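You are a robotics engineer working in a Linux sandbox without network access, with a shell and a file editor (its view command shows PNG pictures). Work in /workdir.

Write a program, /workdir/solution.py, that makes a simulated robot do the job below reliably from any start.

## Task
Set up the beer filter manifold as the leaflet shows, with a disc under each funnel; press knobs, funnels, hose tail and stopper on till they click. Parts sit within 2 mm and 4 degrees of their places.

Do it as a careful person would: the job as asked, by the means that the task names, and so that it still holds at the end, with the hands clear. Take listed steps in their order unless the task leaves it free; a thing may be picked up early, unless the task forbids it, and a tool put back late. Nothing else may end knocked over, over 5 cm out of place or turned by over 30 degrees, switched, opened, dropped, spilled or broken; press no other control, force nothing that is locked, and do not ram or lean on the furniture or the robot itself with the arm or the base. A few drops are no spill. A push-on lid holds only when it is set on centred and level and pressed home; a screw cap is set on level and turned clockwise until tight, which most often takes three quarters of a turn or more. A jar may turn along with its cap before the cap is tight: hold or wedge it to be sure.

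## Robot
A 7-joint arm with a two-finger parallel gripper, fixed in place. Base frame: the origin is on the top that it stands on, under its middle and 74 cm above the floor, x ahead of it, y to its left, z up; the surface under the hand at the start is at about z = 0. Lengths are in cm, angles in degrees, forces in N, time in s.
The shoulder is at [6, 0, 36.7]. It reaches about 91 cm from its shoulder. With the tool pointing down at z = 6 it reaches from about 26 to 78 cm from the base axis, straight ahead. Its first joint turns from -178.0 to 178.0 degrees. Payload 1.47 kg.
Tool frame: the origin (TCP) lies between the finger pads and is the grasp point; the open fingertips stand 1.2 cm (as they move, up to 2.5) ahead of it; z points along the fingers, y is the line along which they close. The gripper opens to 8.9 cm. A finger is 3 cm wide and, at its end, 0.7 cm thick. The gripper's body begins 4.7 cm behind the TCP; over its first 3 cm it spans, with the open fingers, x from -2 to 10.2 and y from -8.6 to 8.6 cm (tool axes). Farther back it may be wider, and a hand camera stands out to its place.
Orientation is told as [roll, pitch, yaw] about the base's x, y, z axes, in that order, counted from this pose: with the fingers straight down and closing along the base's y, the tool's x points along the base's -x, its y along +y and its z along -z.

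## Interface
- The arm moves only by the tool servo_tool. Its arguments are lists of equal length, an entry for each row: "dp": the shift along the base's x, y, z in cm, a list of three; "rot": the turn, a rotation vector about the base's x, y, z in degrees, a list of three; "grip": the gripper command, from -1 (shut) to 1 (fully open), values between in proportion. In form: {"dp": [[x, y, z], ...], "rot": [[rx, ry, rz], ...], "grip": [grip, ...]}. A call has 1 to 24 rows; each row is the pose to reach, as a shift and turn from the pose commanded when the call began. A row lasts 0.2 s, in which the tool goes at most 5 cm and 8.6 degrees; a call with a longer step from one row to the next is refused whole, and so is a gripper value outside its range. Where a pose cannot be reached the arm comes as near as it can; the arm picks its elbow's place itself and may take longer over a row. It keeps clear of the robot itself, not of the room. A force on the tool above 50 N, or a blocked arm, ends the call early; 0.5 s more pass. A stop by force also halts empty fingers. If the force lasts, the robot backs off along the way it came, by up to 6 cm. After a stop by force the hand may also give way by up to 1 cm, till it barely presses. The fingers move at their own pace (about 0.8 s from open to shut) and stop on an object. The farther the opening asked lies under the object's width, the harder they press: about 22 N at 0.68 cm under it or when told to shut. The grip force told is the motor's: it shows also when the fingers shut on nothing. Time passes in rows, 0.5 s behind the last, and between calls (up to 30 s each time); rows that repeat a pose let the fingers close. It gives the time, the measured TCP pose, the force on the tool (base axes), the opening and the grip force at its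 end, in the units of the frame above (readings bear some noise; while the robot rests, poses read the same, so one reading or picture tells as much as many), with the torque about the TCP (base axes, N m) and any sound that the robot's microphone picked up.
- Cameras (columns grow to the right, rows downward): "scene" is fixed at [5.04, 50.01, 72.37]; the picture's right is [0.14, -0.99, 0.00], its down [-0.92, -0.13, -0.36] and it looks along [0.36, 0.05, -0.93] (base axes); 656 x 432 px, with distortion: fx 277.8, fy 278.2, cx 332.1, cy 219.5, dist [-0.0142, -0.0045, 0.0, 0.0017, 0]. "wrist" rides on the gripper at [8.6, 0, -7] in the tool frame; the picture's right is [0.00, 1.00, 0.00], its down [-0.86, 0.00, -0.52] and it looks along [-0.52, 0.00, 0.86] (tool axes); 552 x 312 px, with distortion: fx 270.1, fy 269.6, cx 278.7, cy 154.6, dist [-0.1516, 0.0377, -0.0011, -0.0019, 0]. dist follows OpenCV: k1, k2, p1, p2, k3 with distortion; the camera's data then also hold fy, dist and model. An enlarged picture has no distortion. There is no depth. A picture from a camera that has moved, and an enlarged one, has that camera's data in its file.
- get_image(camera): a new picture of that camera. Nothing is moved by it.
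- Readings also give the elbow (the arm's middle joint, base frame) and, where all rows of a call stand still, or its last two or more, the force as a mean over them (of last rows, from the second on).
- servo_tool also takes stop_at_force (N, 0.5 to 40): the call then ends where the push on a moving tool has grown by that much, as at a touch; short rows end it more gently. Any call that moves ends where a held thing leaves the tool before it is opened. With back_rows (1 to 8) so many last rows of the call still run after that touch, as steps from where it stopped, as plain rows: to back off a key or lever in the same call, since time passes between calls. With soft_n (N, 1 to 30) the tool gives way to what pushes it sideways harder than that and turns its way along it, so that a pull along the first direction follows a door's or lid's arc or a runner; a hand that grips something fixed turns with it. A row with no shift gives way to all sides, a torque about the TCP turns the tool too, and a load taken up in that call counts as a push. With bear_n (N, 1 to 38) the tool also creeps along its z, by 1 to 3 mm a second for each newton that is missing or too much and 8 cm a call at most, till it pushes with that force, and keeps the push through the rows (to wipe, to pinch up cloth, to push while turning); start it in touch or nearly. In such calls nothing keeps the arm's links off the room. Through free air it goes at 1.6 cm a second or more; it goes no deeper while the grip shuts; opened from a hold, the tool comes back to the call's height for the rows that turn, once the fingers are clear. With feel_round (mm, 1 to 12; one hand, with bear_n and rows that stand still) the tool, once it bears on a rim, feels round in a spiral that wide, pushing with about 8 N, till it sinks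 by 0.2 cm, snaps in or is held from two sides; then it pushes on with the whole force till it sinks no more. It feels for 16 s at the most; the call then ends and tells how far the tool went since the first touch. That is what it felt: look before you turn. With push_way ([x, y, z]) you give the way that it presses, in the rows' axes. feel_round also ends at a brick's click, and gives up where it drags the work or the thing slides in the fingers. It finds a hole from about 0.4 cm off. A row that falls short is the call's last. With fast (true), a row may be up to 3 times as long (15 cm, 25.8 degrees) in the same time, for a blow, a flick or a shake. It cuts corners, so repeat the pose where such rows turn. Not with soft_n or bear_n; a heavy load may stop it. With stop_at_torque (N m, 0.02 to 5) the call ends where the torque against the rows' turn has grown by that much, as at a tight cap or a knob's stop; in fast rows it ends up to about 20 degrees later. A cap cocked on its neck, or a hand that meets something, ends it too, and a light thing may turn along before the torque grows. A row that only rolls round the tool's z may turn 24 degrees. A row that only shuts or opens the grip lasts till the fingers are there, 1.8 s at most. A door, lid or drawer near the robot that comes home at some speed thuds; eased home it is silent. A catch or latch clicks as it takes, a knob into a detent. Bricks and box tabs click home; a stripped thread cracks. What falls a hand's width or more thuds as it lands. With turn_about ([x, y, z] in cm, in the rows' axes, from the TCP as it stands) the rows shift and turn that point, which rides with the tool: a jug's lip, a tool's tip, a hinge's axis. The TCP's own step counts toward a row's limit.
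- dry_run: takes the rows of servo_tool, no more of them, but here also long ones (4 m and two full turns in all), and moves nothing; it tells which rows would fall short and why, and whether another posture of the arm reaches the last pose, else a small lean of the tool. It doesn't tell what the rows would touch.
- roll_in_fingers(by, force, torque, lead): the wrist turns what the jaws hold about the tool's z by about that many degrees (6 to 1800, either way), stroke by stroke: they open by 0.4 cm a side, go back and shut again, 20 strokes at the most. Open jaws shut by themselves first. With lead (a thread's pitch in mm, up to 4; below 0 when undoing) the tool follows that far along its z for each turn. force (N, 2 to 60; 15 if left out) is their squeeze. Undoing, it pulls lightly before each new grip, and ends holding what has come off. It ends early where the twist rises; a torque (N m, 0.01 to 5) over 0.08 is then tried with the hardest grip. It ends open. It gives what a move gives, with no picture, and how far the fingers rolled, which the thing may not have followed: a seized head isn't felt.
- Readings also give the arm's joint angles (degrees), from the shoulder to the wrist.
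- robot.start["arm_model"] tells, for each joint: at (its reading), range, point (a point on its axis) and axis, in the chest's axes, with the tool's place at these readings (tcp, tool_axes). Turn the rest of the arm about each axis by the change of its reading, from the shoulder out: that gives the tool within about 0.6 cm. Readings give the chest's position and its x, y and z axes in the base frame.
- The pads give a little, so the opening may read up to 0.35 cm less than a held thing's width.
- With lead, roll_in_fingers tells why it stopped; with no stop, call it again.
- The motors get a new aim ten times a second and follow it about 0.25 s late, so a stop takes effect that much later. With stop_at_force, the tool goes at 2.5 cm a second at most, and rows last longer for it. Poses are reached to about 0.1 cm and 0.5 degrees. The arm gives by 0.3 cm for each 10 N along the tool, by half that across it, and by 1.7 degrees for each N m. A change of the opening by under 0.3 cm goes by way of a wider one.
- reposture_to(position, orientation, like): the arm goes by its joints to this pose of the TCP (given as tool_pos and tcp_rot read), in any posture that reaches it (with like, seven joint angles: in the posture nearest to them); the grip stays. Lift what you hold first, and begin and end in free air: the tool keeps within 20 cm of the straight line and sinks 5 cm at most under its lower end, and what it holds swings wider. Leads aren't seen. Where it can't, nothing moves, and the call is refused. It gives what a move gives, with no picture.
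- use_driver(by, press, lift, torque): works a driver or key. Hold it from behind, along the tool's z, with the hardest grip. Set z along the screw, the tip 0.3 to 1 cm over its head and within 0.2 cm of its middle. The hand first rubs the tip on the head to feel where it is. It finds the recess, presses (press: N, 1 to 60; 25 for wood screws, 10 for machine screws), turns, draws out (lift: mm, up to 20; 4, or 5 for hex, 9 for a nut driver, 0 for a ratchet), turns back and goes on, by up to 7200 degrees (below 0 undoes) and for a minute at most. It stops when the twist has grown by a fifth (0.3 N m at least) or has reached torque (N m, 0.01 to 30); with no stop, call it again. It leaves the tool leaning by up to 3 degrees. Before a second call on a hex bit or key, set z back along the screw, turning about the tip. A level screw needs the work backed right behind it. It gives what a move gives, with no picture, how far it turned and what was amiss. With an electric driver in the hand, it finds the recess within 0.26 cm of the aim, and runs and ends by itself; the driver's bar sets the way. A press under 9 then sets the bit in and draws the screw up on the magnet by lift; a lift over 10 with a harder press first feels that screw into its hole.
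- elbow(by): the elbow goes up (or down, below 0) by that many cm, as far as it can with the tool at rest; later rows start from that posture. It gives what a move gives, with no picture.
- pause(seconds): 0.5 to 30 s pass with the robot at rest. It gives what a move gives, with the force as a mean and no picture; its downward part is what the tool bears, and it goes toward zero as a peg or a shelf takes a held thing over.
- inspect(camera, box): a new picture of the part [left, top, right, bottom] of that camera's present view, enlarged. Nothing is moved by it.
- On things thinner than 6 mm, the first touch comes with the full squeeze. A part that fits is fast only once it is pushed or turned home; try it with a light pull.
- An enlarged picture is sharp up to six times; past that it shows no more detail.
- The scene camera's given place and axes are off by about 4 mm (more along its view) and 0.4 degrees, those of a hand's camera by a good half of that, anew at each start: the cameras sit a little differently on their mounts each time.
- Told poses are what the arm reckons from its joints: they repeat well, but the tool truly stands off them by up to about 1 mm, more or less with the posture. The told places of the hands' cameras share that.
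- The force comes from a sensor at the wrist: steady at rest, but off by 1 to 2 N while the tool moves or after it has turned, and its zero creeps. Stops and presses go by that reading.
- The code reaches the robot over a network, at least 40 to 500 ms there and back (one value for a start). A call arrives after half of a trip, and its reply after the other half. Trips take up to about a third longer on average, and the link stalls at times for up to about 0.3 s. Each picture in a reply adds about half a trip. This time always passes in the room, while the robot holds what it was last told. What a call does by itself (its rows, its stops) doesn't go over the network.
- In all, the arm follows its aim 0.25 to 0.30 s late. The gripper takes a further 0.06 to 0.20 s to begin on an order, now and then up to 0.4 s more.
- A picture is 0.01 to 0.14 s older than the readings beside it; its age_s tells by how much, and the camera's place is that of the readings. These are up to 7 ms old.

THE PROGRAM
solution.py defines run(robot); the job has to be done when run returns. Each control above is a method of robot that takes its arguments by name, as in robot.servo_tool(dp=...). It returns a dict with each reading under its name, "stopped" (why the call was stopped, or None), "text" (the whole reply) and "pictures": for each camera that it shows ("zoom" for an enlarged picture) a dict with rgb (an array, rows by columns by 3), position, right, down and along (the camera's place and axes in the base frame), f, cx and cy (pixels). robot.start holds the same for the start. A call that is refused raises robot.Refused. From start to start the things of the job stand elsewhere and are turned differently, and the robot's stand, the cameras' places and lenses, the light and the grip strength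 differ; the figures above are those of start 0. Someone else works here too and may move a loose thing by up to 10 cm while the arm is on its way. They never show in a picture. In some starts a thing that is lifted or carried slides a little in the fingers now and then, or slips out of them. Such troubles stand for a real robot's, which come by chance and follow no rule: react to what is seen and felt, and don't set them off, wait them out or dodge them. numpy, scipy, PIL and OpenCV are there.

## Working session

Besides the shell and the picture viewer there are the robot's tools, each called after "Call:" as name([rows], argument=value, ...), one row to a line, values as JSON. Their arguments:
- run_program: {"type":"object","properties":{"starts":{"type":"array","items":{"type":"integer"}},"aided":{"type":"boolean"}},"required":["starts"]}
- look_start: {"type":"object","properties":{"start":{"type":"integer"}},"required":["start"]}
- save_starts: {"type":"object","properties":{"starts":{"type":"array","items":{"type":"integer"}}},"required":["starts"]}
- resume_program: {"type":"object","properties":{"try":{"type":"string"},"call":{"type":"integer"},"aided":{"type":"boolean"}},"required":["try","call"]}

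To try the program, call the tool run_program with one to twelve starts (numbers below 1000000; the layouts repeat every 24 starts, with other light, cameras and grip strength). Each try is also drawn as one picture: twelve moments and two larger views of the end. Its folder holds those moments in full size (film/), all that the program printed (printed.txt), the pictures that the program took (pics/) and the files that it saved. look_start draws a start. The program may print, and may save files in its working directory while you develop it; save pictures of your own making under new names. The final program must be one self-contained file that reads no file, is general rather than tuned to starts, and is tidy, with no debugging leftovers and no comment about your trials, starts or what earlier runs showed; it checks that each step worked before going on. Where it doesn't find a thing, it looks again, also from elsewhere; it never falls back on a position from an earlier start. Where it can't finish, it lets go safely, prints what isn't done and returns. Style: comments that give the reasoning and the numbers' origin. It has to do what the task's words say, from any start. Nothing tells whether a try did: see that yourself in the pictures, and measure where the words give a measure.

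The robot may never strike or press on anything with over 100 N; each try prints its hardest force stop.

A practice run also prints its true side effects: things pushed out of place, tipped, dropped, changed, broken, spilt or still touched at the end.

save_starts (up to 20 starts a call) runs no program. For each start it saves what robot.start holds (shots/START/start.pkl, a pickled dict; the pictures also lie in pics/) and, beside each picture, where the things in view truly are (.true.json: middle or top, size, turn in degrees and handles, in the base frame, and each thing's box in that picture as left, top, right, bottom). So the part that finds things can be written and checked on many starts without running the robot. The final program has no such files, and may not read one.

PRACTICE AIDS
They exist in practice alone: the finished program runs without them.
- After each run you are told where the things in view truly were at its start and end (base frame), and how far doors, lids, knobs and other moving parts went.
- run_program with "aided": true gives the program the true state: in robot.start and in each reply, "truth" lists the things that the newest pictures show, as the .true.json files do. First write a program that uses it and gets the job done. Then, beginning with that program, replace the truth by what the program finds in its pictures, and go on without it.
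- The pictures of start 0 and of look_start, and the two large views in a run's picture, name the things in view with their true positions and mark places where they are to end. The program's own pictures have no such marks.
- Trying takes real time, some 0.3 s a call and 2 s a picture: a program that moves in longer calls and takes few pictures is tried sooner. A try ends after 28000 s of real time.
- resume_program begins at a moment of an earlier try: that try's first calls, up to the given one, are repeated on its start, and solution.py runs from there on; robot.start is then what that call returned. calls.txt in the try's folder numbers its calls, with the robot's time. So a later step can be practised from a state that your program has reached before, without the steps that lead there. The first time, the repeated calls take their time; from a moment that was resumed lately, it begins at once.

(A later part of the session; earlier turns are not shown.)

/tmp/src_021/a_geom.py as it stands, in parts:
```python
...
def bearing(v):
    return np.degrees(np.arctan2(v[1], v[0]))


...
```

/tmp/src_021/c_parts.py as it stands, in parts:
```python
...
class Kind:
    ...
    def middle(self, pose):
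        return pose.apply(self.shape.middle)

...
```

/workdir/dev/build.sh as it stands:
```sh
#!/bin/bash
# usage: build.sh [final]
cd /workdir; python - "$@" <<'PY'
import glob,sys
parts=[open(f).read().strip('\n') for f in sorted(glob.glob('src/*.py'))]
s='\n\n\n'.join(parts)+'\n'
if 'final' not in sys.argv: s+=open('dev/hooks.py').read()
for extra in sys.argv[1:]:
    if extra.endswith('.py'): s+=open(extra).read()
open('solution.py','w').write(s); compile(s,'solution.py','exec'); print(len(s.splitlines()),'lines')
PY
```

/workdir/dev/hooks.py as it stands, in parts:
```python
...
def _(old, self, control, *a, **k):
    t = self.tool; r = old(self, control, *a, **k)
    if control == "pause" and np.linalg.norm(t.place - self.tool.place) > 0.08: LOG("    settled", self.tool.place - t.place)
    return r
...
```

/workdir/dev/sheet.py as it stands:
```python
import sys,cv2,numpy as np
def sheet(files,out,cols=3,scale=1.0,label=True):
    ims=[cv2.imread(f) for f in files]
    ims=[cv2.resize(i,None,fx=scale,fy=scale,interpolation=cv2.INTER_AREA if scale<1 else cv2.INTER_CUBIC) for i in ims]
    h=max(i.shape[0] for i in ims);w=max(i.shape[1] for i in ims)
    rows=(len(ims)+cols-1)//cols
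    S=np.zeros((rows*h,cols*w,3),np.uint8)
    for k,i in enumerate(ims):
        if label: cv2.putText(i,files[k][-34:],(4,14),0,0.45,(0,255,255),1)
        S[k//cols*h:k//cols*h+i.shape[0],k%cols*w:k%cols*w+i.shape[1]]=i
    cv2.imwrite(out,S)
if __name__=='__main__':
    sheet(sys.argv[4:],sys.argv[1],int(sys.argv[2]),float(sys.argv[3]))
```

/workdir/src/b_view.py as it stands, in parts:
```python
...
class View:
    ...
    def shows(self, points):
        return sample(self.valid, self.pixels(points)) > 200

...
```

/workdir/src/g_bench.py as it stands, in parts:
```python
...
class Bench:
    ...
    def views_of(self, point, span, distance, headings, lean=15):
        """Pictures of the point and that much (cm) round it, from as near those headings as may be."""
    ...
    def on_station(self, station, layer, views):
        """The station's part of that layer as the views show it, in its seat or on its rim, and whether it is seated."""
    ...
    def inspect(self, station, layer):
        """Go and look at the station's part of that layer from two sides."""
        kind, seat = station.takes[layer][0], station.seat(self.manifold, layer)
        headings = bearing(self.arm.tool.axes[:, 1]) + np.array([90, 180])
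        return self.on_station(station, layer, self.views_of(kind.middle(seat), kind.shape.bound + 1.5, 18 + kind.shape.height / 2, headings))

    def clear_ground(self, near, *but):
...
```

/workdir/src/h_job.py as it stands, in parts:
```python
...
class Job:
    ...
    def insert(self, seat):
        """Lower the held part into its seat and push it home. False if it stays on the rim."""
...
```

View /workdir/runs/022_start4/film.png

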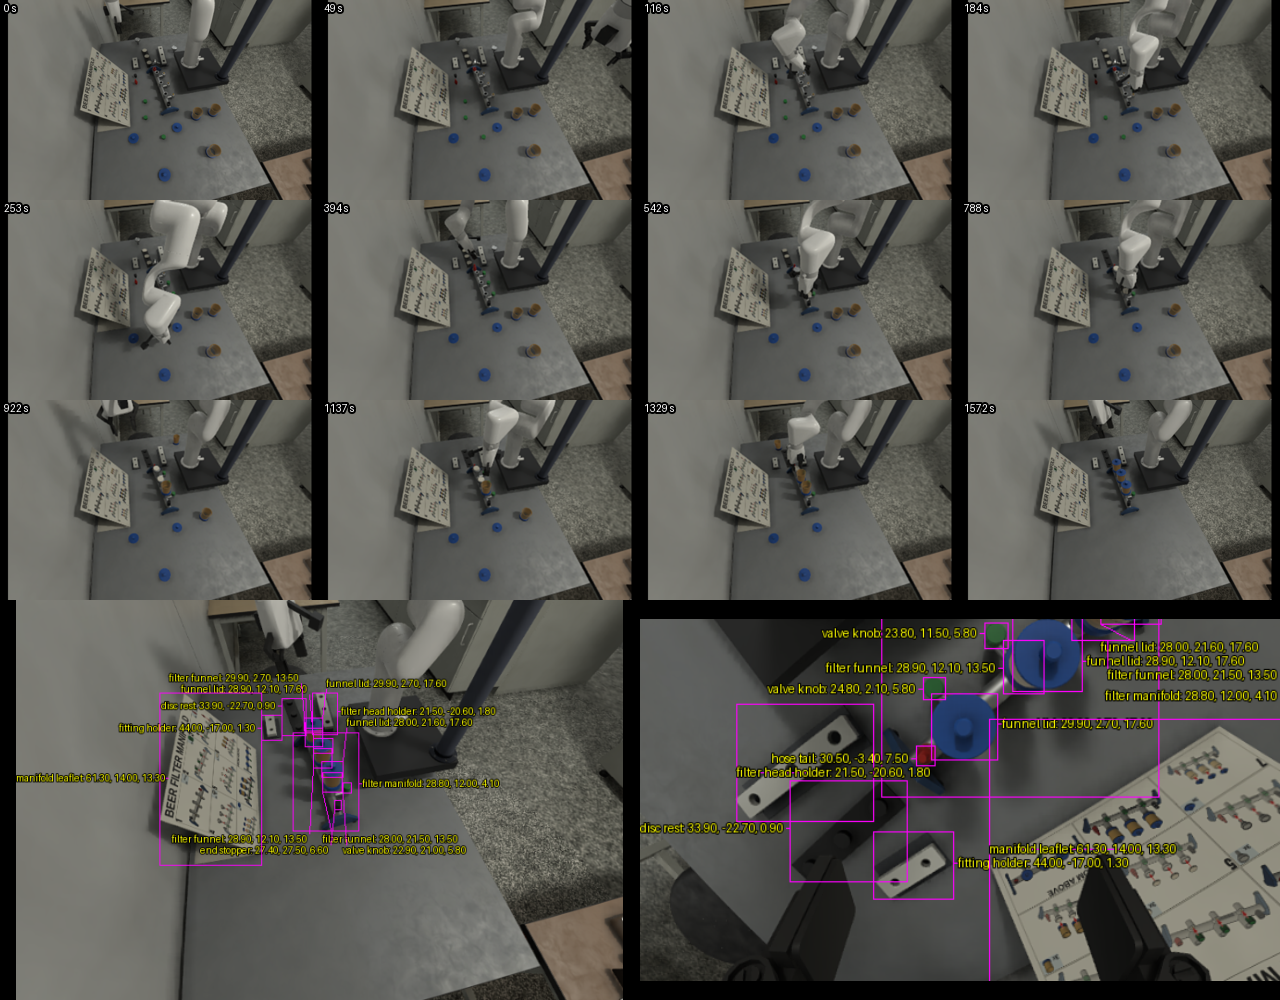

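```bash
cd /workdir && python - <<'EOF'
import sys,re; sys.path.insert(0,'dev'); from sub import sub
sub('g_bench.py',('''        """Go and look at the station's part of that layer from two sides."""
        kind, seat = station.takes[layer][0], station.seat(self.manifold, layer)
        headings = bearing(self.arm.tool.axes[:, 1]) + np.array([90, 180])
        return self.on_station(station, layer, self.views_of(kind.middle(seat), kind.shape.bound + 1.5, 18 + kind.shape.height / 2, headings))
''','''        """Go and look at the station's part of that layer from two sides, aslant, so that a tilt shows."""
        kind, seat = station.takes[layer][0], station.seat(self.manifold, layer)
        headings = bearing(self.arm.tool.axes[:, 1]) + np.array([90, 180])
        views = self.views_of(kind.middle(seat), kind.shape.bound + 1.5, 19 + kind.shape.height / 2, headings, lean=-10)
        return self.on_station(station, layer, views)
'''))
h=open('dev/hooks.py').read()
h=h.replace('''np.linalg.norm(t.place - self.tool.place) > 0.08''','''np.linalg.norm(t.place - self.tool.place) > 0.3''')
open('dev/hooks.py','w').write(h)
EOF
dev/build.sh; (OMP_NUM_THREADS=1 python dev/t1.py 0 1 2 3 4 5 > /tmp/o1 2>&1 & OMP_NUM_THREADS=1 python dev/t1.py 6 7 8 9 10 11 > /tmp/o2 2>&1; wait); cat /tmp/o1 /tmp/o2 | cut -c1-330
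```

```text
1830 lines
[26.4 22.8] 0 leaf [44.8 21.6] -1.5 man [ 0.1 -0. ] [-0.13 -0.1 ] 0.2 0.73 racks [([18.0, -11.2], 88), ([39.2, -7.2], 90)] 3.9
 | nnel 0.91 0.91 0.90 (0.16) 1s | lid 0.93 0.93 0.92 (0.09) 1s | disc 0.99 0.99 0.99 (0.06) 1s | knob 0.88 0.87 0.86 (0.00) 0s | tail 0.81 (0.00) 0s | head 0.84 0.79 0.67 (0.29) 3s | pper 0.83 (0.25) 2s
[30.8 12.8] 1 leaf [51.6 10.4] 1.5 man [-0.  -0.2] [ 0.21 -0.03] 0.4 0.75 racks [([15.6, -21.2], 98), ([44.0, -17.2], 90)] 2.8
 | nnel 0.95 0.95 0.94 (0.04) 0s | lid 0.96 0.96 0.94 (0.11) 0s | disc 0.99 0.99 0.99 (0.03) 1s | knob 0.91 0.88 0.83 (0.00) 0s | tail 0.89 (0.00) 0s | head 0.86 0.81 0.771.0 (0.34) 3s | pper 0.86 (0.29) 2s
[30.8 13.2] 2 leaf [52.8 13.2] 0.0 man [ 0.6 -0.1] [0.26 0.08] -0.5 0.69 racks [([22.8, -20.0], 86), ([44.0, -17.2], 90)] 2.8
 | nnel 0.93 0.93 0.90 (0.06) 1s | lid 0.97 0.96 0.95 (0.02) 1s | disc 0.99 0.99 0.99 (0.04) 1s | knob 0.92 0.91 0.84 (0.00) 0s | tail 0.86 (0.00) 0s | head 0.77 0.72 0.66 (0.32) 3s | pper 0.91 (0.28) 2s
[ 31.2 -17.2] 3 leaf [ 52.  -16.8] -1.5 man [0.2 0.2] [ 0.07 -0.01] -0.3 0.62 racks [([16.0, -46.8], 68), ([43.6, -47.2], 90)] 3.9
 | nnel 0.93 0.92 0.89 (0.00) 1s | lid 0.95 0.95 0.95 (0.14) 1s | disc 1.00 0.99 0.99 (0.01) 1s | knob 0.90 0.87 0.86 (0.00) 0s | tail 0.76 (0.00) 0s | head 0.70 0.68 0.63t75 (0.38) 31s | pper 0.82 (0.34) 2s
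[31.2 13.2] 4 leaf [51.6 14.4] -3.0 man [ 0.2 -0.1] [0.14 0.1 ] -0.2 0.66 racks [([21.2, -20.4], 88), ([44.0, -16.8], 90)] 2.8
 | nnel 0.91 0.89 0.88 (0.03) 1s | lid 0.93 0.93 0.93 (0.01) 0s | disc 0.99 0.99 0.99 (0.00) 1s | knob 0.89 0.87 0.86 (0.00) 0s | tail 0.84 (0.00) 0s | head 0.69t70 0.68 0.66 (0.40) 23s | pper 0.85 (0.35) 2s
[30.8  2.8] 5 leaf [52.4  0.8] -1.5 man [ 0.3 -0.2] [ 0.22 -0.14] -0.3 0.68 racks [([22.8, -31.2], 88), ([44.0, -27.2], 90)] 3.6
 | nnel 0.94 0.92 0.90 (0.16) 0s | lid 0.96 0.95 0.95 (0.01) 0s | disc 1.00 1.00 0.99 (0.01) 1s | knob 0.93 0.91 0.91 (0.00) 0s | tail 0.86 (0.00) 0s | head 0.74 0.74 0.72 (0.50) 4s | pper 0.90 (0.26) 2s
[26.8  8. ] 6 leaf [46.8  6.8] -1.5 man [ 0.4 -0.3] [ 0.22 -0.07] 0.2 0.7 racks [([18.0, -26.0], 92), ([39.6, -23.2], 96)] 3.4
 | nnel 0.93 0.86 0.81 (0.00) 1s | lid 0.95 0.95 0.95 (0.02) 1s | disc 1.00 0.99 0.99 (0.00) 1s | knob 0.90 0.90 0.84 (0.00) 0s | tail 0.64t87 (0.11) 2s | head 0.80 0.75 0.69 (0.38) 3s | pper 0.89 (0.32) 2s
[30.8 12.8] 7 leaf [52.8 12.8] -1.5 man [ 0.4 -0.1] [ 0.27 -0.14] -0.1 0.71 racks [([22.8, -21.2], 88), ([44.8, -14.8], 108)] 2.9
 | nnel 0.94 0.94 0.91 (0.18) 1s | lid 0.96 0.96 0.94 (0.09) 1s | disc 0.99 0.99 0.98 (0.01) 1s | knob 0.92 0.89 0.89 (0.00) 0s | tail 0.65t89 (0.08) 1s | head 0.83 0.82 0.72 (0.39) 4s | pper 0.89 (0.40) 2s
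[30.8  2.8] 8 leaf [52.4  3.2] 0.0 man [ 0. -0.] [-0.12  0.13] 0.2 0.77 racks [([23.2, -30.8], 92), ([44.0, -26.8], 92)] 2.7
 | nnel 0.94 0.93 0.93 (0.01) 0s | lid 0.95 0.95 0.91 (0.00) 1s | disc 1.00 1.00 0.99 (0.01) 1s | knob 0.92 0.92 0.91 (0.00) 0s | tail 0.83 (0.00) 0s | head 0.77 0.74 0.66 (0.47) 3s | pper 0.87 (0.30) 2s
[31.2 12.8] 9 leaf [52.8 13.2] -1.5 man [0.7 0. ] [ 0.21 -0.12] 0.2 0.69 racks [([22.8, -21.2], 88), ([44.0, -17.2], 90)] 2.9
 | nnel 0.93 0.92 0.88 (0.00) 0s | lid 0.95 0.95 0.94 (0.00) 1s | disc 0.99 0.99 0.98 (0.03) 1s | knob 0.91 0.89 0.89 (0.00) 0s | tail 0.88 (0.00) 0s | head 0.81 0.79 0.74 (0.36) 3s | pper 0.88 (0.45) 2s
[30.4  2.8] 10 leaf [52.   3.2] 0.0 man [ 0.3 -0.1] [0.02 0.11] 0.6 0.69 racks [([12.4, -26.0], 116), ([44.0, -26.8], 90)] 3.3
 | nnel 0.93 0.93 0.91 (0.00) 1s | lid 0.97 0.96 0.96 (0.12) 1s | disc 1.00 1.00 0.99 (0.01) 1s | knob 0.92 0.92 0.87 (0.00) 0s | tail 0.93 (0.01) 0s | head 0.81 0.75 0.73 (0.36) 3s | pper 0.91 (0.29) 2s
[30.8 12.8] 11 leaf [52.4 12.8] -1.5 man [ 0.1 -0.1] [ 0.18 -0.26] -0.3 0.73 racks [([22.8, -21.2], 92), ([43.6, -17.2], 90)] 2.9
 | nnel 0.94 0.93 0.92 (0.06) 1s | lid 0.95 0.94 0.92 (0.10) 1s | disc 0.99 0.99 0.98 (0.06) 1s | knob 0.91 0.91 0.88 (0.00) 0s | tail 0.83 (0.00) 0s | head 0.80 0.77 0.73 (0.36) 3s | pper 0.91 (0.27) 2s
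```

Call:
run_program(starts=[9,10,11,29])

```text
start 9: the program ran to its end; ended at 880 s after 664 calls; force stops 0; side effects: none; picture: runs/023_start9/film.png
truly, at the start (base frame, cm): filter manifold middle [28.7, 16.9, 4.1], turned -87.0 degrees; filter head middle [36.4, -37.0, 2.7], turned 126.0 degrees; sintered disc middle [31.2, -11.6, 2.1], turned -92.0 degrees; funnel lid middle [50.9, 46.0, 1.4], turned 167.0 degrees; filter head middle [8.1, -28.2, 2.7], turned 95.0 degrees; sintered disc middle [30.9, -19.6, 2.1], turned -92.0 degrees; funnel lid middle [44.1, 20.8, 1.4], turned 112.0 degrees; filter head middle [55.8, -18.1, 2.7], turned -82.0 degrees; sintered disc middle [30.6, -27.5, 2.1], turned -92.0 degrees; funnel lid middle [36.9, 62.6, 1.4], turned 131.0 degrees; filter funnel middle [35.1, 44.9, 3.4], turned 139.0 degrees; valve knob middle [48.9, 36.8, 1.0], turned 172.0 degrees; filter funnel middle [9.2, 39.3, 3.4], turned -39.0 degrees; valve knob middle [34.9, 54.1, 1.0], turned 157.0 degrees; filter funnel middle [14.9, 60.0, 3.4], turned 19.0 degrees; valve knob middle [39.5, 30.6, 1.0], turned -112.0 degrees
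truly, at the end (base frame, cm): filter manifold middle [28.7, 16.9, 4.1], turned -87.0 degrees; funnel lid middle [28.9, 16.9, 17.6], turned 156.0 degrees; funnel lid middle [28.4, 26.4, 17.6], turned 125.0 degrees; funnel lid middle [29.3, 7.4, 17.6], turned 83.0 degrees; filter funnel middle [28.3, 26.4, 13.5], turned 124.0 degrees; valve knob middle [23.6, 16.6, 5.8], turned 24.0 degrees; filter funnel middle [28.8, 16.9, 13.5], turned -91.0 degrees; filter funnel middle [29.3, 7.4, 13.5], turned -46.0 degrees; valve knob middle [23.1, 26.1, 5.8], turned -60.0 degrees; hose tail middle [29.7, 1.4, 7.5], turned 76.0 degrees; end stopper middle [28.0, 32.4, 6.6], turned -37.0 degrees; manifold leaflet middle [61.9, 13.0, 13.3], turned -90.0 degrees
Looking again, as the stopper is not where it was.
solution.py:1268: UserWarning: Gimbal lock detected. Setting third angle to zero since it is not possible to uniquely determine all angles.
  self.planner.travel(pose, self.arm.kinematics.solve([pose])[0][0] if joints is None else joints, self.blocks())
Looking again, as the disc is not home.
Looking again, as the disc is not home.

start 10: the program ran to its end; ended at 928 s after 683 calls; force stops 0; side effects: none; picture: runs/023_start10/film.png
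truly, at the start (base frame, cm): filter manifold middle [31.7, 2.4, 4.1], turned -91.0 degrees; filter head middle [44.9, -41.7, 2.7], turned -111.0 degrees; sintered disc middle [26.6, -24.7, 2.1], turned -74.0 degrees; funnel lid middle [24.8, 32.5, 1.4], turned -100.0 degrees; filter head middle [12.6, -26.1, 3.7], turned -64.0 degrees; sintered disc middle [28.9, -32.3, 2.1], turned -74.0 degrees; funnel lid middle [45.4, 18.7, 1.4], turned -127.0 degrees; filter head middle [11.9, -43.5, 2.7], turned -136.0 degrees; sintered disc middle [31.1, -40.0, 2.1], turned -74.0 degrees; funnel lid middle [35.4, 37.7, 1.4], turned -86.0 degrees; filter funnel middle [45.3, 6.5, 3.4], turned 21.0 degrees; valve knob middle [17.8, 30.6, 1.0], turned -109.0 degrees; filter funnel middle [18.9, 23.5, 3.4], turned -48.0 degrees; valve knob middle [23.9, 41.3, 1.0], turned -117.0 degrees; filter funnel middle [11.8, 47.7, 3.4], turned -142.0 degrees; valve knob middle [42.3, 44.5, 1.0], turned 175.0 degrees
truly, at the end (base frame, cm): filter manifold middle [31.6, 2.5, 4.1], turned -91.0 degrees; funnel lid middle [31.8, 2.5, 17.6], turned -158.0 degrees; funnel lid middle [32.0, 12.0, 17.6], turned -145.0 degrees; funnel lid middle [31.7, -7.0, 17.6], turned -150.0 degrees; filter funnel middle [32.0, 12.0, 13.5], turned 16.0 degrees; valve knob middle [26.7, 12.0, 5.8], turned -38.0 degrees; filter funnel middle [31.8, 2.5, 13.5], turned 17.0 degrees; valve knob middle [26.6, 2.5, 5.8], turned 143.0 degrees; filter funnel middle [31.7, -7.0, 13.5], turned 143.0 degrees; valve knob middle [26.5, -7.0, 5.8], turned 139.0 degrees; hose tail middle [31.6, -13.0, 7.5], turned 159.0 degrees; end stopper middle [32.0, 18.0, 6.6], turned -115.0 degrees; manifold leaflet middle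 [61.9, 3.0, 13.3], turned -90.0 degrees; fitting holder middle [44.0, -27.0, 1.3], turned -90.0 degrees; filter head holder middle [12.6, -26.1, 1.8], turned -64.0 degrees
Looking again, as the filter head lies otherwise than it seemed.
Looking again, as the disc is not home.
Looking again, as the fingers did not close on the disc.
Looking again, as the funnel is not where it was.

start 11: the program ran to its end; ended at 843 s after 605 calls; force stops 0; side effects: none; picture: runs/023_start11/film.png
truly, at the start (base frame, cm): filter manifold middle [28.1, 16.4, 4.1], turned -95.0 degrees; filter head middle [43.4, -36.5, 2.7], turned -1.0 degrees; sintered disc middle [30.8, -13.4, 2.1], turned -84.0 degrees; funnel lid middle [23.5, 50.2, 1.4], turned 5.0 degrees; filter head middle [27.7, -41.6, 2.7], turned -141.0 degrees; sintered disc middle [31.6, -21.4, 2.1], turned -84.0 degrees; funnel lid middle [2.0, 24.4, 1.4], turned 130.0 degrees; filter head middle [14.3, -33.9, 2.7], turned 14.0 degrees; sintered disc middle [32.4, -29.3, 2.1], turned -84.0 degrees; funnel lid middle [14.7, 43.2, 1.4], turned 129.0 degrees; filter funnel middle [33.2, 48.7, 3.4], turned -33.0 degrees; valve knob middle [45.8, 53.6, 1.0], turned -128.0 degrees; filter funnel middle [4.3, 55.7, 3.4], turned -110.0 degrees; valve knob middle [44.7, 34.9, 1.0], turned 156.0 degrees; filter funnel middle [23.9, 60.4, 3.4], turned 66.0 degrees; valve knob middle [0.3, 43.5, 1.0], turned -107.0 degrees
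truly, at the end (base frame, cm): filter manifold middle [28.0, 16.4, 4.1], turned -95.0 degrees; funnel lid middle [27.3, 6.9, 17.6], turned -51.0 degrees; funnel lid middle [29.0, 25.9, 17.6], turned -29.0 degrees; funnel lid middle [28.2, 16.4, 17.6], turned 84.0 degrees; filter funnel middle [29.0, 25.8, 13.5], turned -41.0 degrees; valve knob middle [22.2, 7.4, 5.8], turned -84.0 degrees; filter funnel middle [27.3, 6.9, 13.5], turned 178.0 degrees; valve knob middle [23.9, 26.3, 5.8], turned -99.0 degrees; filter funnel middle [28.2, 16.4, 13.5], turned 31.0 degrees; valve knob middle [23.0, 16.8, 5.8], turned -141.0 degrees; hose tail middle [26.8, 0.9, 7.5], turned 59.0 degrees; end stopper middle [29.6, 31.8, 6.6], turned -82.0 degrees
Looking again, as the valve knob is not home.
Looking again, as the stopper lies otherwise than it seemed.

start 29: the program ran to its end; ended at 890 s after 625 calls; force stops 0; side effects: none; picture: runs/023_start29/film.png
truly, at the start (base frame, cm): filter manifold middle [32.7, 2.7, 4.1], turned -87.0 degrees; filter head middle [55.0, -28.6, 2.7], turned -159.0 degrees; sintered disc middle [33.7, -23.0, 2.1], turned -90.0 degrees; funnel lid middle [13.7, 39.3, 1.4], turned 99.0 degrees; filter head middle [13.3, -34.8, 2.7], turned -142.0 degrees; sintered disc middle [33.7, -31.0, 2.1], turned -90.0 degrees; funnel lid middle [46.2, 18.4, 1.4], turned 139.0 degrees; filter head middle [16.0, -51.6, 2.7], turned 83.0 degrees; sintered disc middle [33.7, -39.0, 2.1], turned -90.0 degrees; funnel lid middle [42.0, 29.1, 1.4], turned -108.0 degrees; filter funnel middle [29.2, 39.6, 3.4], turned -126.0 degrees; valve knob middle [35.2, 53.8, 1.0], turned 87.0 degrees; filter funnel middle [10.4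, 28.9, 3.4], turned -135.0 degrees; valve knob middle [34.2, 31.4, 1.0], turned 171.0 degrees; filter funnel middle [50.7, 45.3, 3.4], turned 29.0 degrees; valve knob middle [40.1, 44.1, 1.0], turned 14.0 degrees
truly, at the end (base frame, cm): filter manifold middle [32.7, 2.7, 4.1], turned -87.0 degrees; funnel lid middle [33.4, -6.8, 17.6], turned 5.0 degrees; funnel lid middle [32.4, 12.2, 17.6], turned 148.0 degrees; funnel lid middle [32.9, 2.7, 17.6], turned -121.0 degrees; filter funnel middle [32.9, 2.7, 13.5], turned -175.0 degrees; valve knob middle [28.1, -7.0, 5.8], turned 32.0 degrees; filter funnel middle [32.4, 12.2, 13.5], turned 104.0 degrees; valve knob middle [27.2, 11.9, 5.8], turned -151.0 degrees; filter funnel middle [33.3, -6.8, 13.5], turned -34.0 degrees; valve knob middle [27.7, 2.4, 5.8], turned -140.0 degrees; hose tail middle [33.6, -12.8, 7.5], turned 119.0 degrees; end stopper middle [32.1, 18.2, 6.6], turned 86.0 degrees; manifold leaflet middle [61.9, 1.1, 13.3], turned -90.0 degrees; fitting holder middle [44.0, -27.0, 1.3], turned -90.0 degrees; disc rest middle [33.7, -31.0, 0.9], turned -90.0 degrees; filter head holder middle [23.0, -31.0, 1.8], turned -90.0 degrees
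Looking again, as the disc is not home.
```

```bash
cd /workdir; python dev/brief.py runs/023_* | cut -c1-200; grep -h -A7 "PLAN disc" runs/023_*/log.txt | grep -E "load|insert|check|seat " | cut -c12-130
```

```text
===== runs/023_start10
   #73 found 17; weak:  
#100 PLAN valve knob [23.59, 41.31, 0.0] t0 -> middle valve a-6 w2.4 tip [-0.06, 0.4] gaps 3.94 0.86
   #105 look 0.87 d [0.32, -0.04, 0.0] tilt 0.0 low 0.0 along% 0.09 
#125 PLAN valve knob [41.88, 44.64, 0.0] t0 -> right valve a-6 w2.4 tip [-0.06, 0.4] gaps 4.81 0.8
   #130 look 0.86 d [0.4, -0.14, 0.0] tilt 0.0 low 0.0 along% -0.03 
#242 PLAN filter head [44.9, -41.29, 1.0] t0 -> middle socket a0 w4.8 tip [0.0, 3.48] gaps 5.29 2.67
   #247 look 0.81 d [-0.01, -0.39, -1.0] tilt 0.0 low -0.0 along% 0.11 
   #248 PRINT Looking again, as the filter head lies otherwise than it seemed. 
#308 PLAN disc [26.68, -24.53, 1.8] t0 -> left socket a0 w4.0 tip [0.0, -0.9] gaps 0.3 4.77
   #337 check disc False 0.88 dz 0.08 off 0.77 tilt 7.49 views 1 
   #337 PRINT Looking again, as the disc is not home. 
   #343 check disc False 0.79 dz 0.32 off 0.75 tilt 8.84 views 2 
   #360 SQUARED 
   #367 check disc False 0.68 dz 0.16 off 0.24 tilt 9.64 views 2 
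#367 PLAN disc [32.13, 11.81, 10.74] t9 -> left socket a-6 w4.0 tip [0.0, 0.3] gaps 0.03 4.01
   #371 look 0.86 d [0.0, -0.04, -0.06] tilt 3.73 low 10.55 along% 0.0 
   #374 look 0.88 d [0.05, -0.02, 0.2] tilt 0.0 low 10.88 along% 0.0 
   #382 PRINT Looking again, as the fingers did not close on the disc. 
   #392 look_round [32.14, 11.79, 11.18] gone [] new [] 
#392 PLAN disc [32.14, 11.79, 10.88] t0 -> left socket a0 w4.0 tip [0.0, 0.15] gaps 0.06 5.37
   #396 look 0.91 d [-0.23, 0.33, -0.39] tilt 0.0 low 10.48 along% 0.0 
   #399 look 0.85 d [-0.01, -0.07, 0.16] tilt 0.0 low 10.64 along% 0.0 
   #416 insert True [0.01, -0.04, -0.12] F [-0.01, 0.1, 0.3] [] 
#497 PLAN funnel [18.74, 23.54, 0.0] t0 -> middle socket a0 w5.6 tip [0.0, 4.3] gaps 2.93 4.86
   #503 look none 
   #504 PRINT Looking again, as the funnel is not where it was. 
   #514 look_round [18.74, 23.54, 3.4] gone [] new [('funnel', [19.0, 16.4, 3.4], 0, np.float64(0.94))] 
#543 PLAN funnel [11.46, 47.56, 0.0] t0 -> right socket a0 w5.6 tip [0.0, 4.3] gaps 12.58 4.15
   #548 look 0.94 d [0.32, 0.08, 0.0] tilt 0.0 low 0.0 along% -0.35 
   #562 below disc True 0.97 dz -0.03 off 0.07 tilt 1.68 views 1 
#635 PLAN lid [35.04, 37.78, 0.0] t0 -> right socket a0 w1.6 tip [0.0, 1.15] gaps 9.75 4.38
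   #683 END (759s)
===== runs/023_start11
   #72 found 17; weak:  
#120 PLAN valve knob [45.87, 53.52, 0.0] t0 -> right valve a-13 w2.4 tip [-0.09, 0.56] gaps 4.67 0.84
   #154 PRINT Looking again, as the valve knob is not home. 
   #166 PRESSED ['snap'] 
#200 PLAN stopper [42.12, 6.04, 1.0] t0 -> black port a0 w2.1 tip [0.0, 1.55] gaps 6.99 0.35
   #204 look 0.64 d [-0.04, 0.05, -1.0] tilt 0.0 low 0.0 along% -1.29 
   #205 PRINT Looking again, as the stopper lies otherwise than it seemed. 
#234 PLAN filter head [14.24, -33.87, 0.0] t0 -> left socket a0 w4.8 tip [0.0, 3.48] gaps 4.37 2.48
   #240 look 0.6 d [0.23, -0.0, -0.53] tilt 0.0 low -0.53 along% 0.0 
   #243 look 0.52 d [-0.25, 0.02, 0.53] tilt 0.0 low 0.0 along% 2.15 
#412 PLAN funnel [33.3, 48.62, 0.0] t0 -> left socket a0 w5.6 tip [0.0, 4.3] gaps 4.46 5.77
   #429 below disc True 0.93 dz -0.09 off 0.05 tilt 1.18 views 1 
#558 PLAN lid [23.62, 50.11, 0.0] t0 -> right socket a0 w1.6 tip [0.0, 1.15] gaps 7.99 4.98
   #605 END (686s)
===== runs/023_start29
   #75 found 17; weak:  
#187 PLAN stopper [38.87, -40.31, 0.0] t0 -> black port a0 w2.1 tip [0.0, 1.55] gaps 1.81 0.36
   #192 look 0.73 d [0.34, 0.03, 0.0] tilt 0.0 low 0.0 along% -0.88 
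#277 PLAN filter head [15.69, -51.55, 0.0] t0 -> right socket a0 w4.8 tip [0.0, 3.48] gaps 6.14 2.4
   #282 look 0.87 d [0.34, -0.03, 0.0] tilt 0.0 low 0.0 along% -0.06 
#308 PLAN disc [33.51, -23.13, 1.8] t0 -> left socket a0 w4.0 tip [0.0, -0.9] gaps 0.3 4.76
   #336 check disc False 0.83 dz 0.11 off 0.4 tilt 6.31 views 1 
   #336 PRINT Looking again, as the disc is not home. 
   #342 check disc False 0.82 dz 0.24 off 0.41 tilt 6.78 views 2 
   #362 SQUARED 
#400 PLAN disc [33.38, -39.0, 1.8] t0 -> right socket a0 w4.0 tip [0.0, -0.9] gaps 0.3 4.21
   #405 look 0.98 d [0.31, 0.03, 0.0] tilt 0.0 low 1.8 along% 0.34 
#456 PLAN funnel [29.31, 39.47, 0.0] t0 -> middle socket a0 w5.6 tip [0.0, 4.3] gaps 10.43 4.51
   #475 below disc True 0.99 dz -0.1 off 0.03 tilt 0.82 views 1 
#487 PLAN funnel [50.83, 44.97, 0.0] t0 -> right socket a0 w5.6 tip [0.0, 4.3] gaps 9.92 5.27
   #492 look 0.96 d [-0.1, 0.33, 0.0] tilt 0.0 low 0.0 along% -0.2 
#574 PLAN lid [13.83, 39.16, 0.0] t0 -> right socket a0 w1.6 tip [0.0, 1.15] gaps 10.51 4.85
   #625 END (708s)
===== runs/023_start9
   #74 found 17; weak:  
#190 PLAN stopper [47.99, -5.41, 0.0] t0 -> black port a0 w2.1 tip [0.0, 1.55] gaps 1.52 0.42
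   #197 look none 
   #198 PRINT Looking again, as the stopper is not where it was. 
   #208 look_round [48.0, -5.32, 1.6] gone [] new [('stopper', [49.8, -12.5, 1.0], 91, np.float64(0.61))] 
#208 PLAN stopper [49.45, -10.93, 1.07] t90 -> black port a90 w2.1 tip [0.5, 3.55] gaps 0.47 0.39
#328 PLAN disc [31.17, -11.59, 1.8] t0 -> left socket a0 w4.0 tip [0.0, -0.9] gaps 0.3 4.45
   #359 check disc False 0.82 dz 0.67 off 0.36 tilt 2.1 views 1 
   #359 PRINT Looking again, as the disc is not home. 
   #365 check disc False 0.67 dz 0.42 off 0.38 tilt 4.08 views 2 
   #382 SQUARED 
#388 PLAN disc [30.85, -19.61, 1.8] t0 -> middle socket a0 w4.0 tip [0.0, -0.9] gaps 0.3 4.2
   #421 check disc False 0.93 dz 0.25 off 0.87 tilt 8.8 views 1 
   #421 PRINT Looking again, as the disc is not home. 
   #427 check disc False 0.75 dz 0.26 off 0.87 tilt 6.72 views 2 
   #446 SQUARED 
#615 PLAN lid [37.05, 62.54, 0.0] t0 -> right socket a0 w1.6 tip [0.0, 1.15] gaps 28.89 4.97
   #664 END (706s)
 #325]   seat True 0.84 d [0.1, -0.01]
 #328]   load 0.78 d [-0.0, 0.03, -0.04] turn [0.26, 2.0, -0.0]
 #407]   seat True 0.84 d [-0.06, 0.03]
 #410]   load 0.77 d [-0.0, 0.0, 0.12] turn [0.03, 2.33, -0.0]
 #436]   seat True 0.83 d [-0.01, -0.04]
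 #439]   load 0.64 d [-0.0, 0.04, -0.05] turn [-0.43, 1.99, -0.0]
 #461]   seat True 0.83 d [-0.01, -0.0]
 #464]   load 0.72 d [0.0, 0.02, 0.03] turn [-0.46, 1.35, 0.0]
 #343]   seat True 0.81 d [0.04, 0.01]
 #346]   load 0.76 d [0.0, 0.01, 0.04] turn [-0.13, 1.13, 0.0]
 #375]   seat True 0.8 d [-0.01, 0.0]
 #378]   load 0.78 d [0.0, 0.0, -0.12] turn [0.51, 1.87, 0.0]
 #400]   seat True 0.79 d [-0.0, -0.01]
 #403]   load 0.71 d [-0.0, -0.01, -0.09] turn [0.18, 2.14, -0.0]
 #327]   seat True 0.84 d [0.1, 0.04]
 #330]   load 0.74 d [-0.0, 0.02, -0.15] turn [-0.42, 2.28, -0.0]
 #388]   seat True 0.85 d [0.02, 0.02]
 #391]   load 0.73 d [0.0, 0.02, 0.04] turn [-0.39, 1.48, 0.0]
 #419]   seat True 0.79 d [-0.06, -0.06]
 #422]   load 0.66 d [-0.0, 0.02, -0.11] turn [-0.56, 2.6, -0.0]
 #347]   seat True 0.85 d [0.03, 0.0]
 #350]   load 0.69 d [-0.0, 0.02, -0.13] turn [-0.22, 2.6, 0.0]
 #409]   seat True 0.76 d [0.05, 0.01]
 #412]   load 0.87 d [-0.0, 0.01, 0.09] turn [-0.5, -0.65, -0.0]
 #472]   seat True 0.78 d [-0.07, -0.06]
 #475]   load 0.77 d [-0.0, 0.01, -0.01] turn [-0.47, -0.04, -0.0]
```

```bash
cd /workdir && grep -h -A11 "PLAN disc" runs/023_*/log.txt | grep -E "PLAN disc|took|load|insert|check disc" | cut -c12-130 | head -70; python dev/sheet.py /tmp/a.png 4 0.75 runs/023_start10/m328_loaddisc.jpg runs/023_start10/m337_checkdisc.jpg runs/023_start29/m330_loaddisc.jpg runs/023_start29/m336_checkdisc.jpg runs/023_start9/m350_loaddisc.jpg runs/023_start9/m359_checkdisc.jpg runs/023_start9/m412_loaddisc.jpg runs/023_start9/m421_checkdisc.jpg runs/023_start10/m343_checkdisc.jpg runs/023_start10/m367_checkdisc.jpg runs/023_start10/m374_lookdisc.jpg runs/023_start10/m396_lookdisc.jpg
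```

```text
 #308] PLAN disc [26.68, -24.53, 1.8] t0 -> left socket a0 w4.0 tip [0.0, -0.9] gaps 0.3 4.77
 #319]   took err [0.01, 0.01, 0.01] gap 3.92 F [0.0, -0.1, -0.1]
 #328]   load 0.78 d [-0.0, 0.03, -0.04] turn [0.26, 2.0, -0.0]
 #334]   insert True [-0.1, -0.03, -1.35] F [-0.24, 0.18, -0.49] []
 #337]   check disc False 0.88 dz 0.08 off 0.77 tilt 7.49 views 1
 #343]   check disc False 0.79 dz 0.32 off 0.75 tilt 8.84 views 2
 #367] PLAN disc [32.13, 11.81, 10.74] t9 -> left socket a-6 w4.0 tip [0.0, 0.3] gaps 0.03 4.01
 #392] PLAN disc [32.14, 11.79, 10.88] t0 -> left socket a0 w4.0 tip [0.0, 0.15] gaps 0.06 5.37
 #404]   took err [0.01, -0.01, 0.01] gap 3.92 F [-0.1, -0.3, -0.2]
 #410]   load 0.77 d [-0.0, 0.0, 0.12] turn [0.03, 2.33, -0.0]
 #416]   insert True [0.01, -0.04, -0.12] F [-0.01, 0.1, 0.3] []
 #419]   check disc True 0.96 dz -0.07 off 0.04 tilt 0.79 views 1
 #419] PLAN disc [28.99, -32.16, 1.8] t0 -> middle socket a0 w4.0 tip [0.0, -0.9] gaps 0.3 4.78
 #431]   took err [-0.02, 0.0, 0.0] gap 3.88 F [-0.1, 0.2, -0.2]
 #439]   load 0.64 d [-0.0, 0.04, -0.05] turn [-0.43, 1.99, -0.0]
 #442]   insert True [-0.01, -0.01, -1.36] F [0.07, -0.31, -0.5] []
 #445]   check disc True 0.98 dz -0.07 off 0.03 tilt 0.72 views 1
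 #445] PLAN disc [31.3, -39.79, 1.8] t0 -> right socket a0 w4.0 tip [0.0, -0.9] gaps 0.3 4.21
 #457]   took err [0.01, 0.0, 0.02] gap 3.88 F [0.1, 0.1, -0.5]
 #464]   load 0.72 d [0.0, 0.02, 0.03] turn [-0.46, 1.35, 0.0]
 #468]   insert True [-0.03, -0.07, -1.25] F [0.22, 0.16, -0.51] []
 #471]   check disc True 0.97 dz -0.03 off 0.06 tilt 0.71 views 1
 #326] PLAN disc [30.81, -13.53, 1.8] t0 -> left socket a0 w4.0 tip [0.0, -0.9] gaps 0.3 4.7
 #338]   took err [0.01, 0.01, -0.01] gap 3.94 F [0.4, -0.5, -0.2]
 #346]   load 0.76 d [0.0, 0.01, 0.04] turn [-0.13, 1.13, 0.0]
 #352]   insert True [-0.06, -0.06, -1.28] F [-0.2, -0.27, -0.89] []
 #355]   check disc True 0.99 dz -0.05 off 0.04 tilt 0.46 views 1
 #355] PLAN disc [31.56, -21.48, 1.8] t0 -> middle socket a0 w4.0 tip [0.0, -0.9] gaps 0.3 4.7
 #370]   took err [0.01, -0.05, -0.1] gap 3.86 F [0.1, -0.1, -0.6]
 #378]   load 0.78 d [0.0, 0.0, -0.12] turn [0.51, 1.87, 0.0]
 #381]   insert True [-0.11, -0.04, -1.44] F [-0.02, -0.22, -0.6] []
 #384]   check disc True 0.85 dz -0.02 off 0.04 tilt 0.44 views 1
 #384] PLAN disc [32.3, -29.44, 1.8] t0 -> right socket a0 w4.0 tip [0.0, -0.9] gaps 0.3 4.24
 #396]   took err [-0.01, 0.01, -0.04] gap 3.94 F [0.4, 0.4, -0.1]
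 #403]   load 0.71 d [-0.0, -0.01, -0.09] turn [0.18, 2.14, -0.0]
 #409]   insert True [0.03, -0.03, -1.39] F [-0.19, -0.27, -0.69] []
 #412]   check disc True 0.99 dz -0.08 off 0.06 tilt 0.47 views 1
 #308] PLAN disc [33.51, -23.13, 1.8] t0 -> left socket a0 w4.0 tip [0.0, -0.9] gaps 0.3 4.76
 #322]   took err [-0.07, -0.03, 0.01] gap 3.88 F [0.0, 0.0, -0.1]
 #330]   load 0.74 d [-0.0, 0.02, -0.15] turn [-0.42, 2.28, -0.0]
 #333]   insert True [-0.05, -0.04, -1.42] F [0.01, 0.31, -0.8] []
 #336]   check disc False 0.83 dz 0.11 off 0.4 tilt 6.31 views 1
 #342]   check disc False 0.82 dz 0.24 off 0.41 tilt 6.78 views 2
 #369] PLAN disc [33.44, -31.07, 1.8] t0 -> middle socket a0 w4.0 tip [0.0, -0.9] gaps 0.3 3.99
 #384]   took err [0.03, 0.05, 0.02] gap 3.88 F [-0.1, 0.0, -0.2]
 #391]   load 0.73 d [0.0, 0.02, 0.04] turn [-0.39, 1.48, 0.0]
 #397]   insert True [-0.05, -0.01, -1.27] F [-0.14, -0.02, -0.1] []
 #400]   check disc True 0.99 dz -0.06 off 0.08 tilt 0.3 views 1
 #400] PLAN disc [33.38, -39.0, 1.8] t0 -> right socket a0 w4.0 tip [0.0, -0.9] gaps 0.3 4.21
 #415]   took err [-0.07, 0.07, -0.02] gap 3.88 F [0.0, 0.1, -0.1]
 #422]   load 0.66 d [-0.0, 0.02, -0.11] turn [-0.56, 2.6, -0.0]
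 #425]   insert True [-0.02, -0.05, -1.43] F [-0.31, 0.13, -0.49] []
 #428]   check disc True 0.99 dz -0.04 off 0.09 tilt 0.17 views 1
 #328] PLAN disc [31.17, -11.59, 1.8] t0 -> left socket a0 w4.0 tip [0.0, -0.9] gaps 0.3 4.45
 #342]   took err [0.02, 0.03, 0.05] gap 3.92 F [0.0, 0.1, -0.3]
 #350]   load 0.69 d [-0.0, 0.02, -0.13] turn [-0.22, 2.6, 0.0]
 #356]   insert True [-0.08, -0.03, -1.46] F [0.04, 0.13, -0.4] []
 #359]   check disc False 0.82 dz 0.67 off 0.36 tilt 2.1 views 1
 #365]   check disc False 0.67 dz 0.42 off 0.38 tilt 4.08 views 2
 #388] PLAN disc [30.85, -19.61, 1.8] t0 -> middle socket a0 w4.0 tip [0.0, -0.9] gaps 0.3 4.2
 #404]   took err [0.03, -0.07, 0.06] gap 3.92 F [0.2, -0.2, -0.5]
 #412]   load 0.87 d [-0.0, 0.01, 0.09] turn [-0.5, -0.65, -0.0]
 #418]   insert True [0.09, 0.05, -1.18] F [0.12, -0.3, -0.5] []
 #421]   check disc False 0.93 dz 0.25 off 0.87 tilt 8.8 views 1
 #427]   check disc False 0.75 dz 0.26 off 0.87 tilt 6.72 views 2
 #452] PLAN disc [30.54, -27.6, 1.8] t0 -> right socket a0 w4.0 tip [0.0, -0.9] gaps 0.3 4.03
 #468]   took err [-0.01, -0.06, 0.02] gap 3.92 F [0.1, 0.0, -0.3]
 #475]   load 0.77 d [-0.0, 0.01, -0.01] turn [-0.47, -0.04, -0.0]
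 #478]   insert True [-0.01, 0.09, -1.3] F [0.02, -0.42, -0.6] []
 #481]   check disc True 0.99 dz -0.06 off 0.06 tilt 0.53 views 1
```

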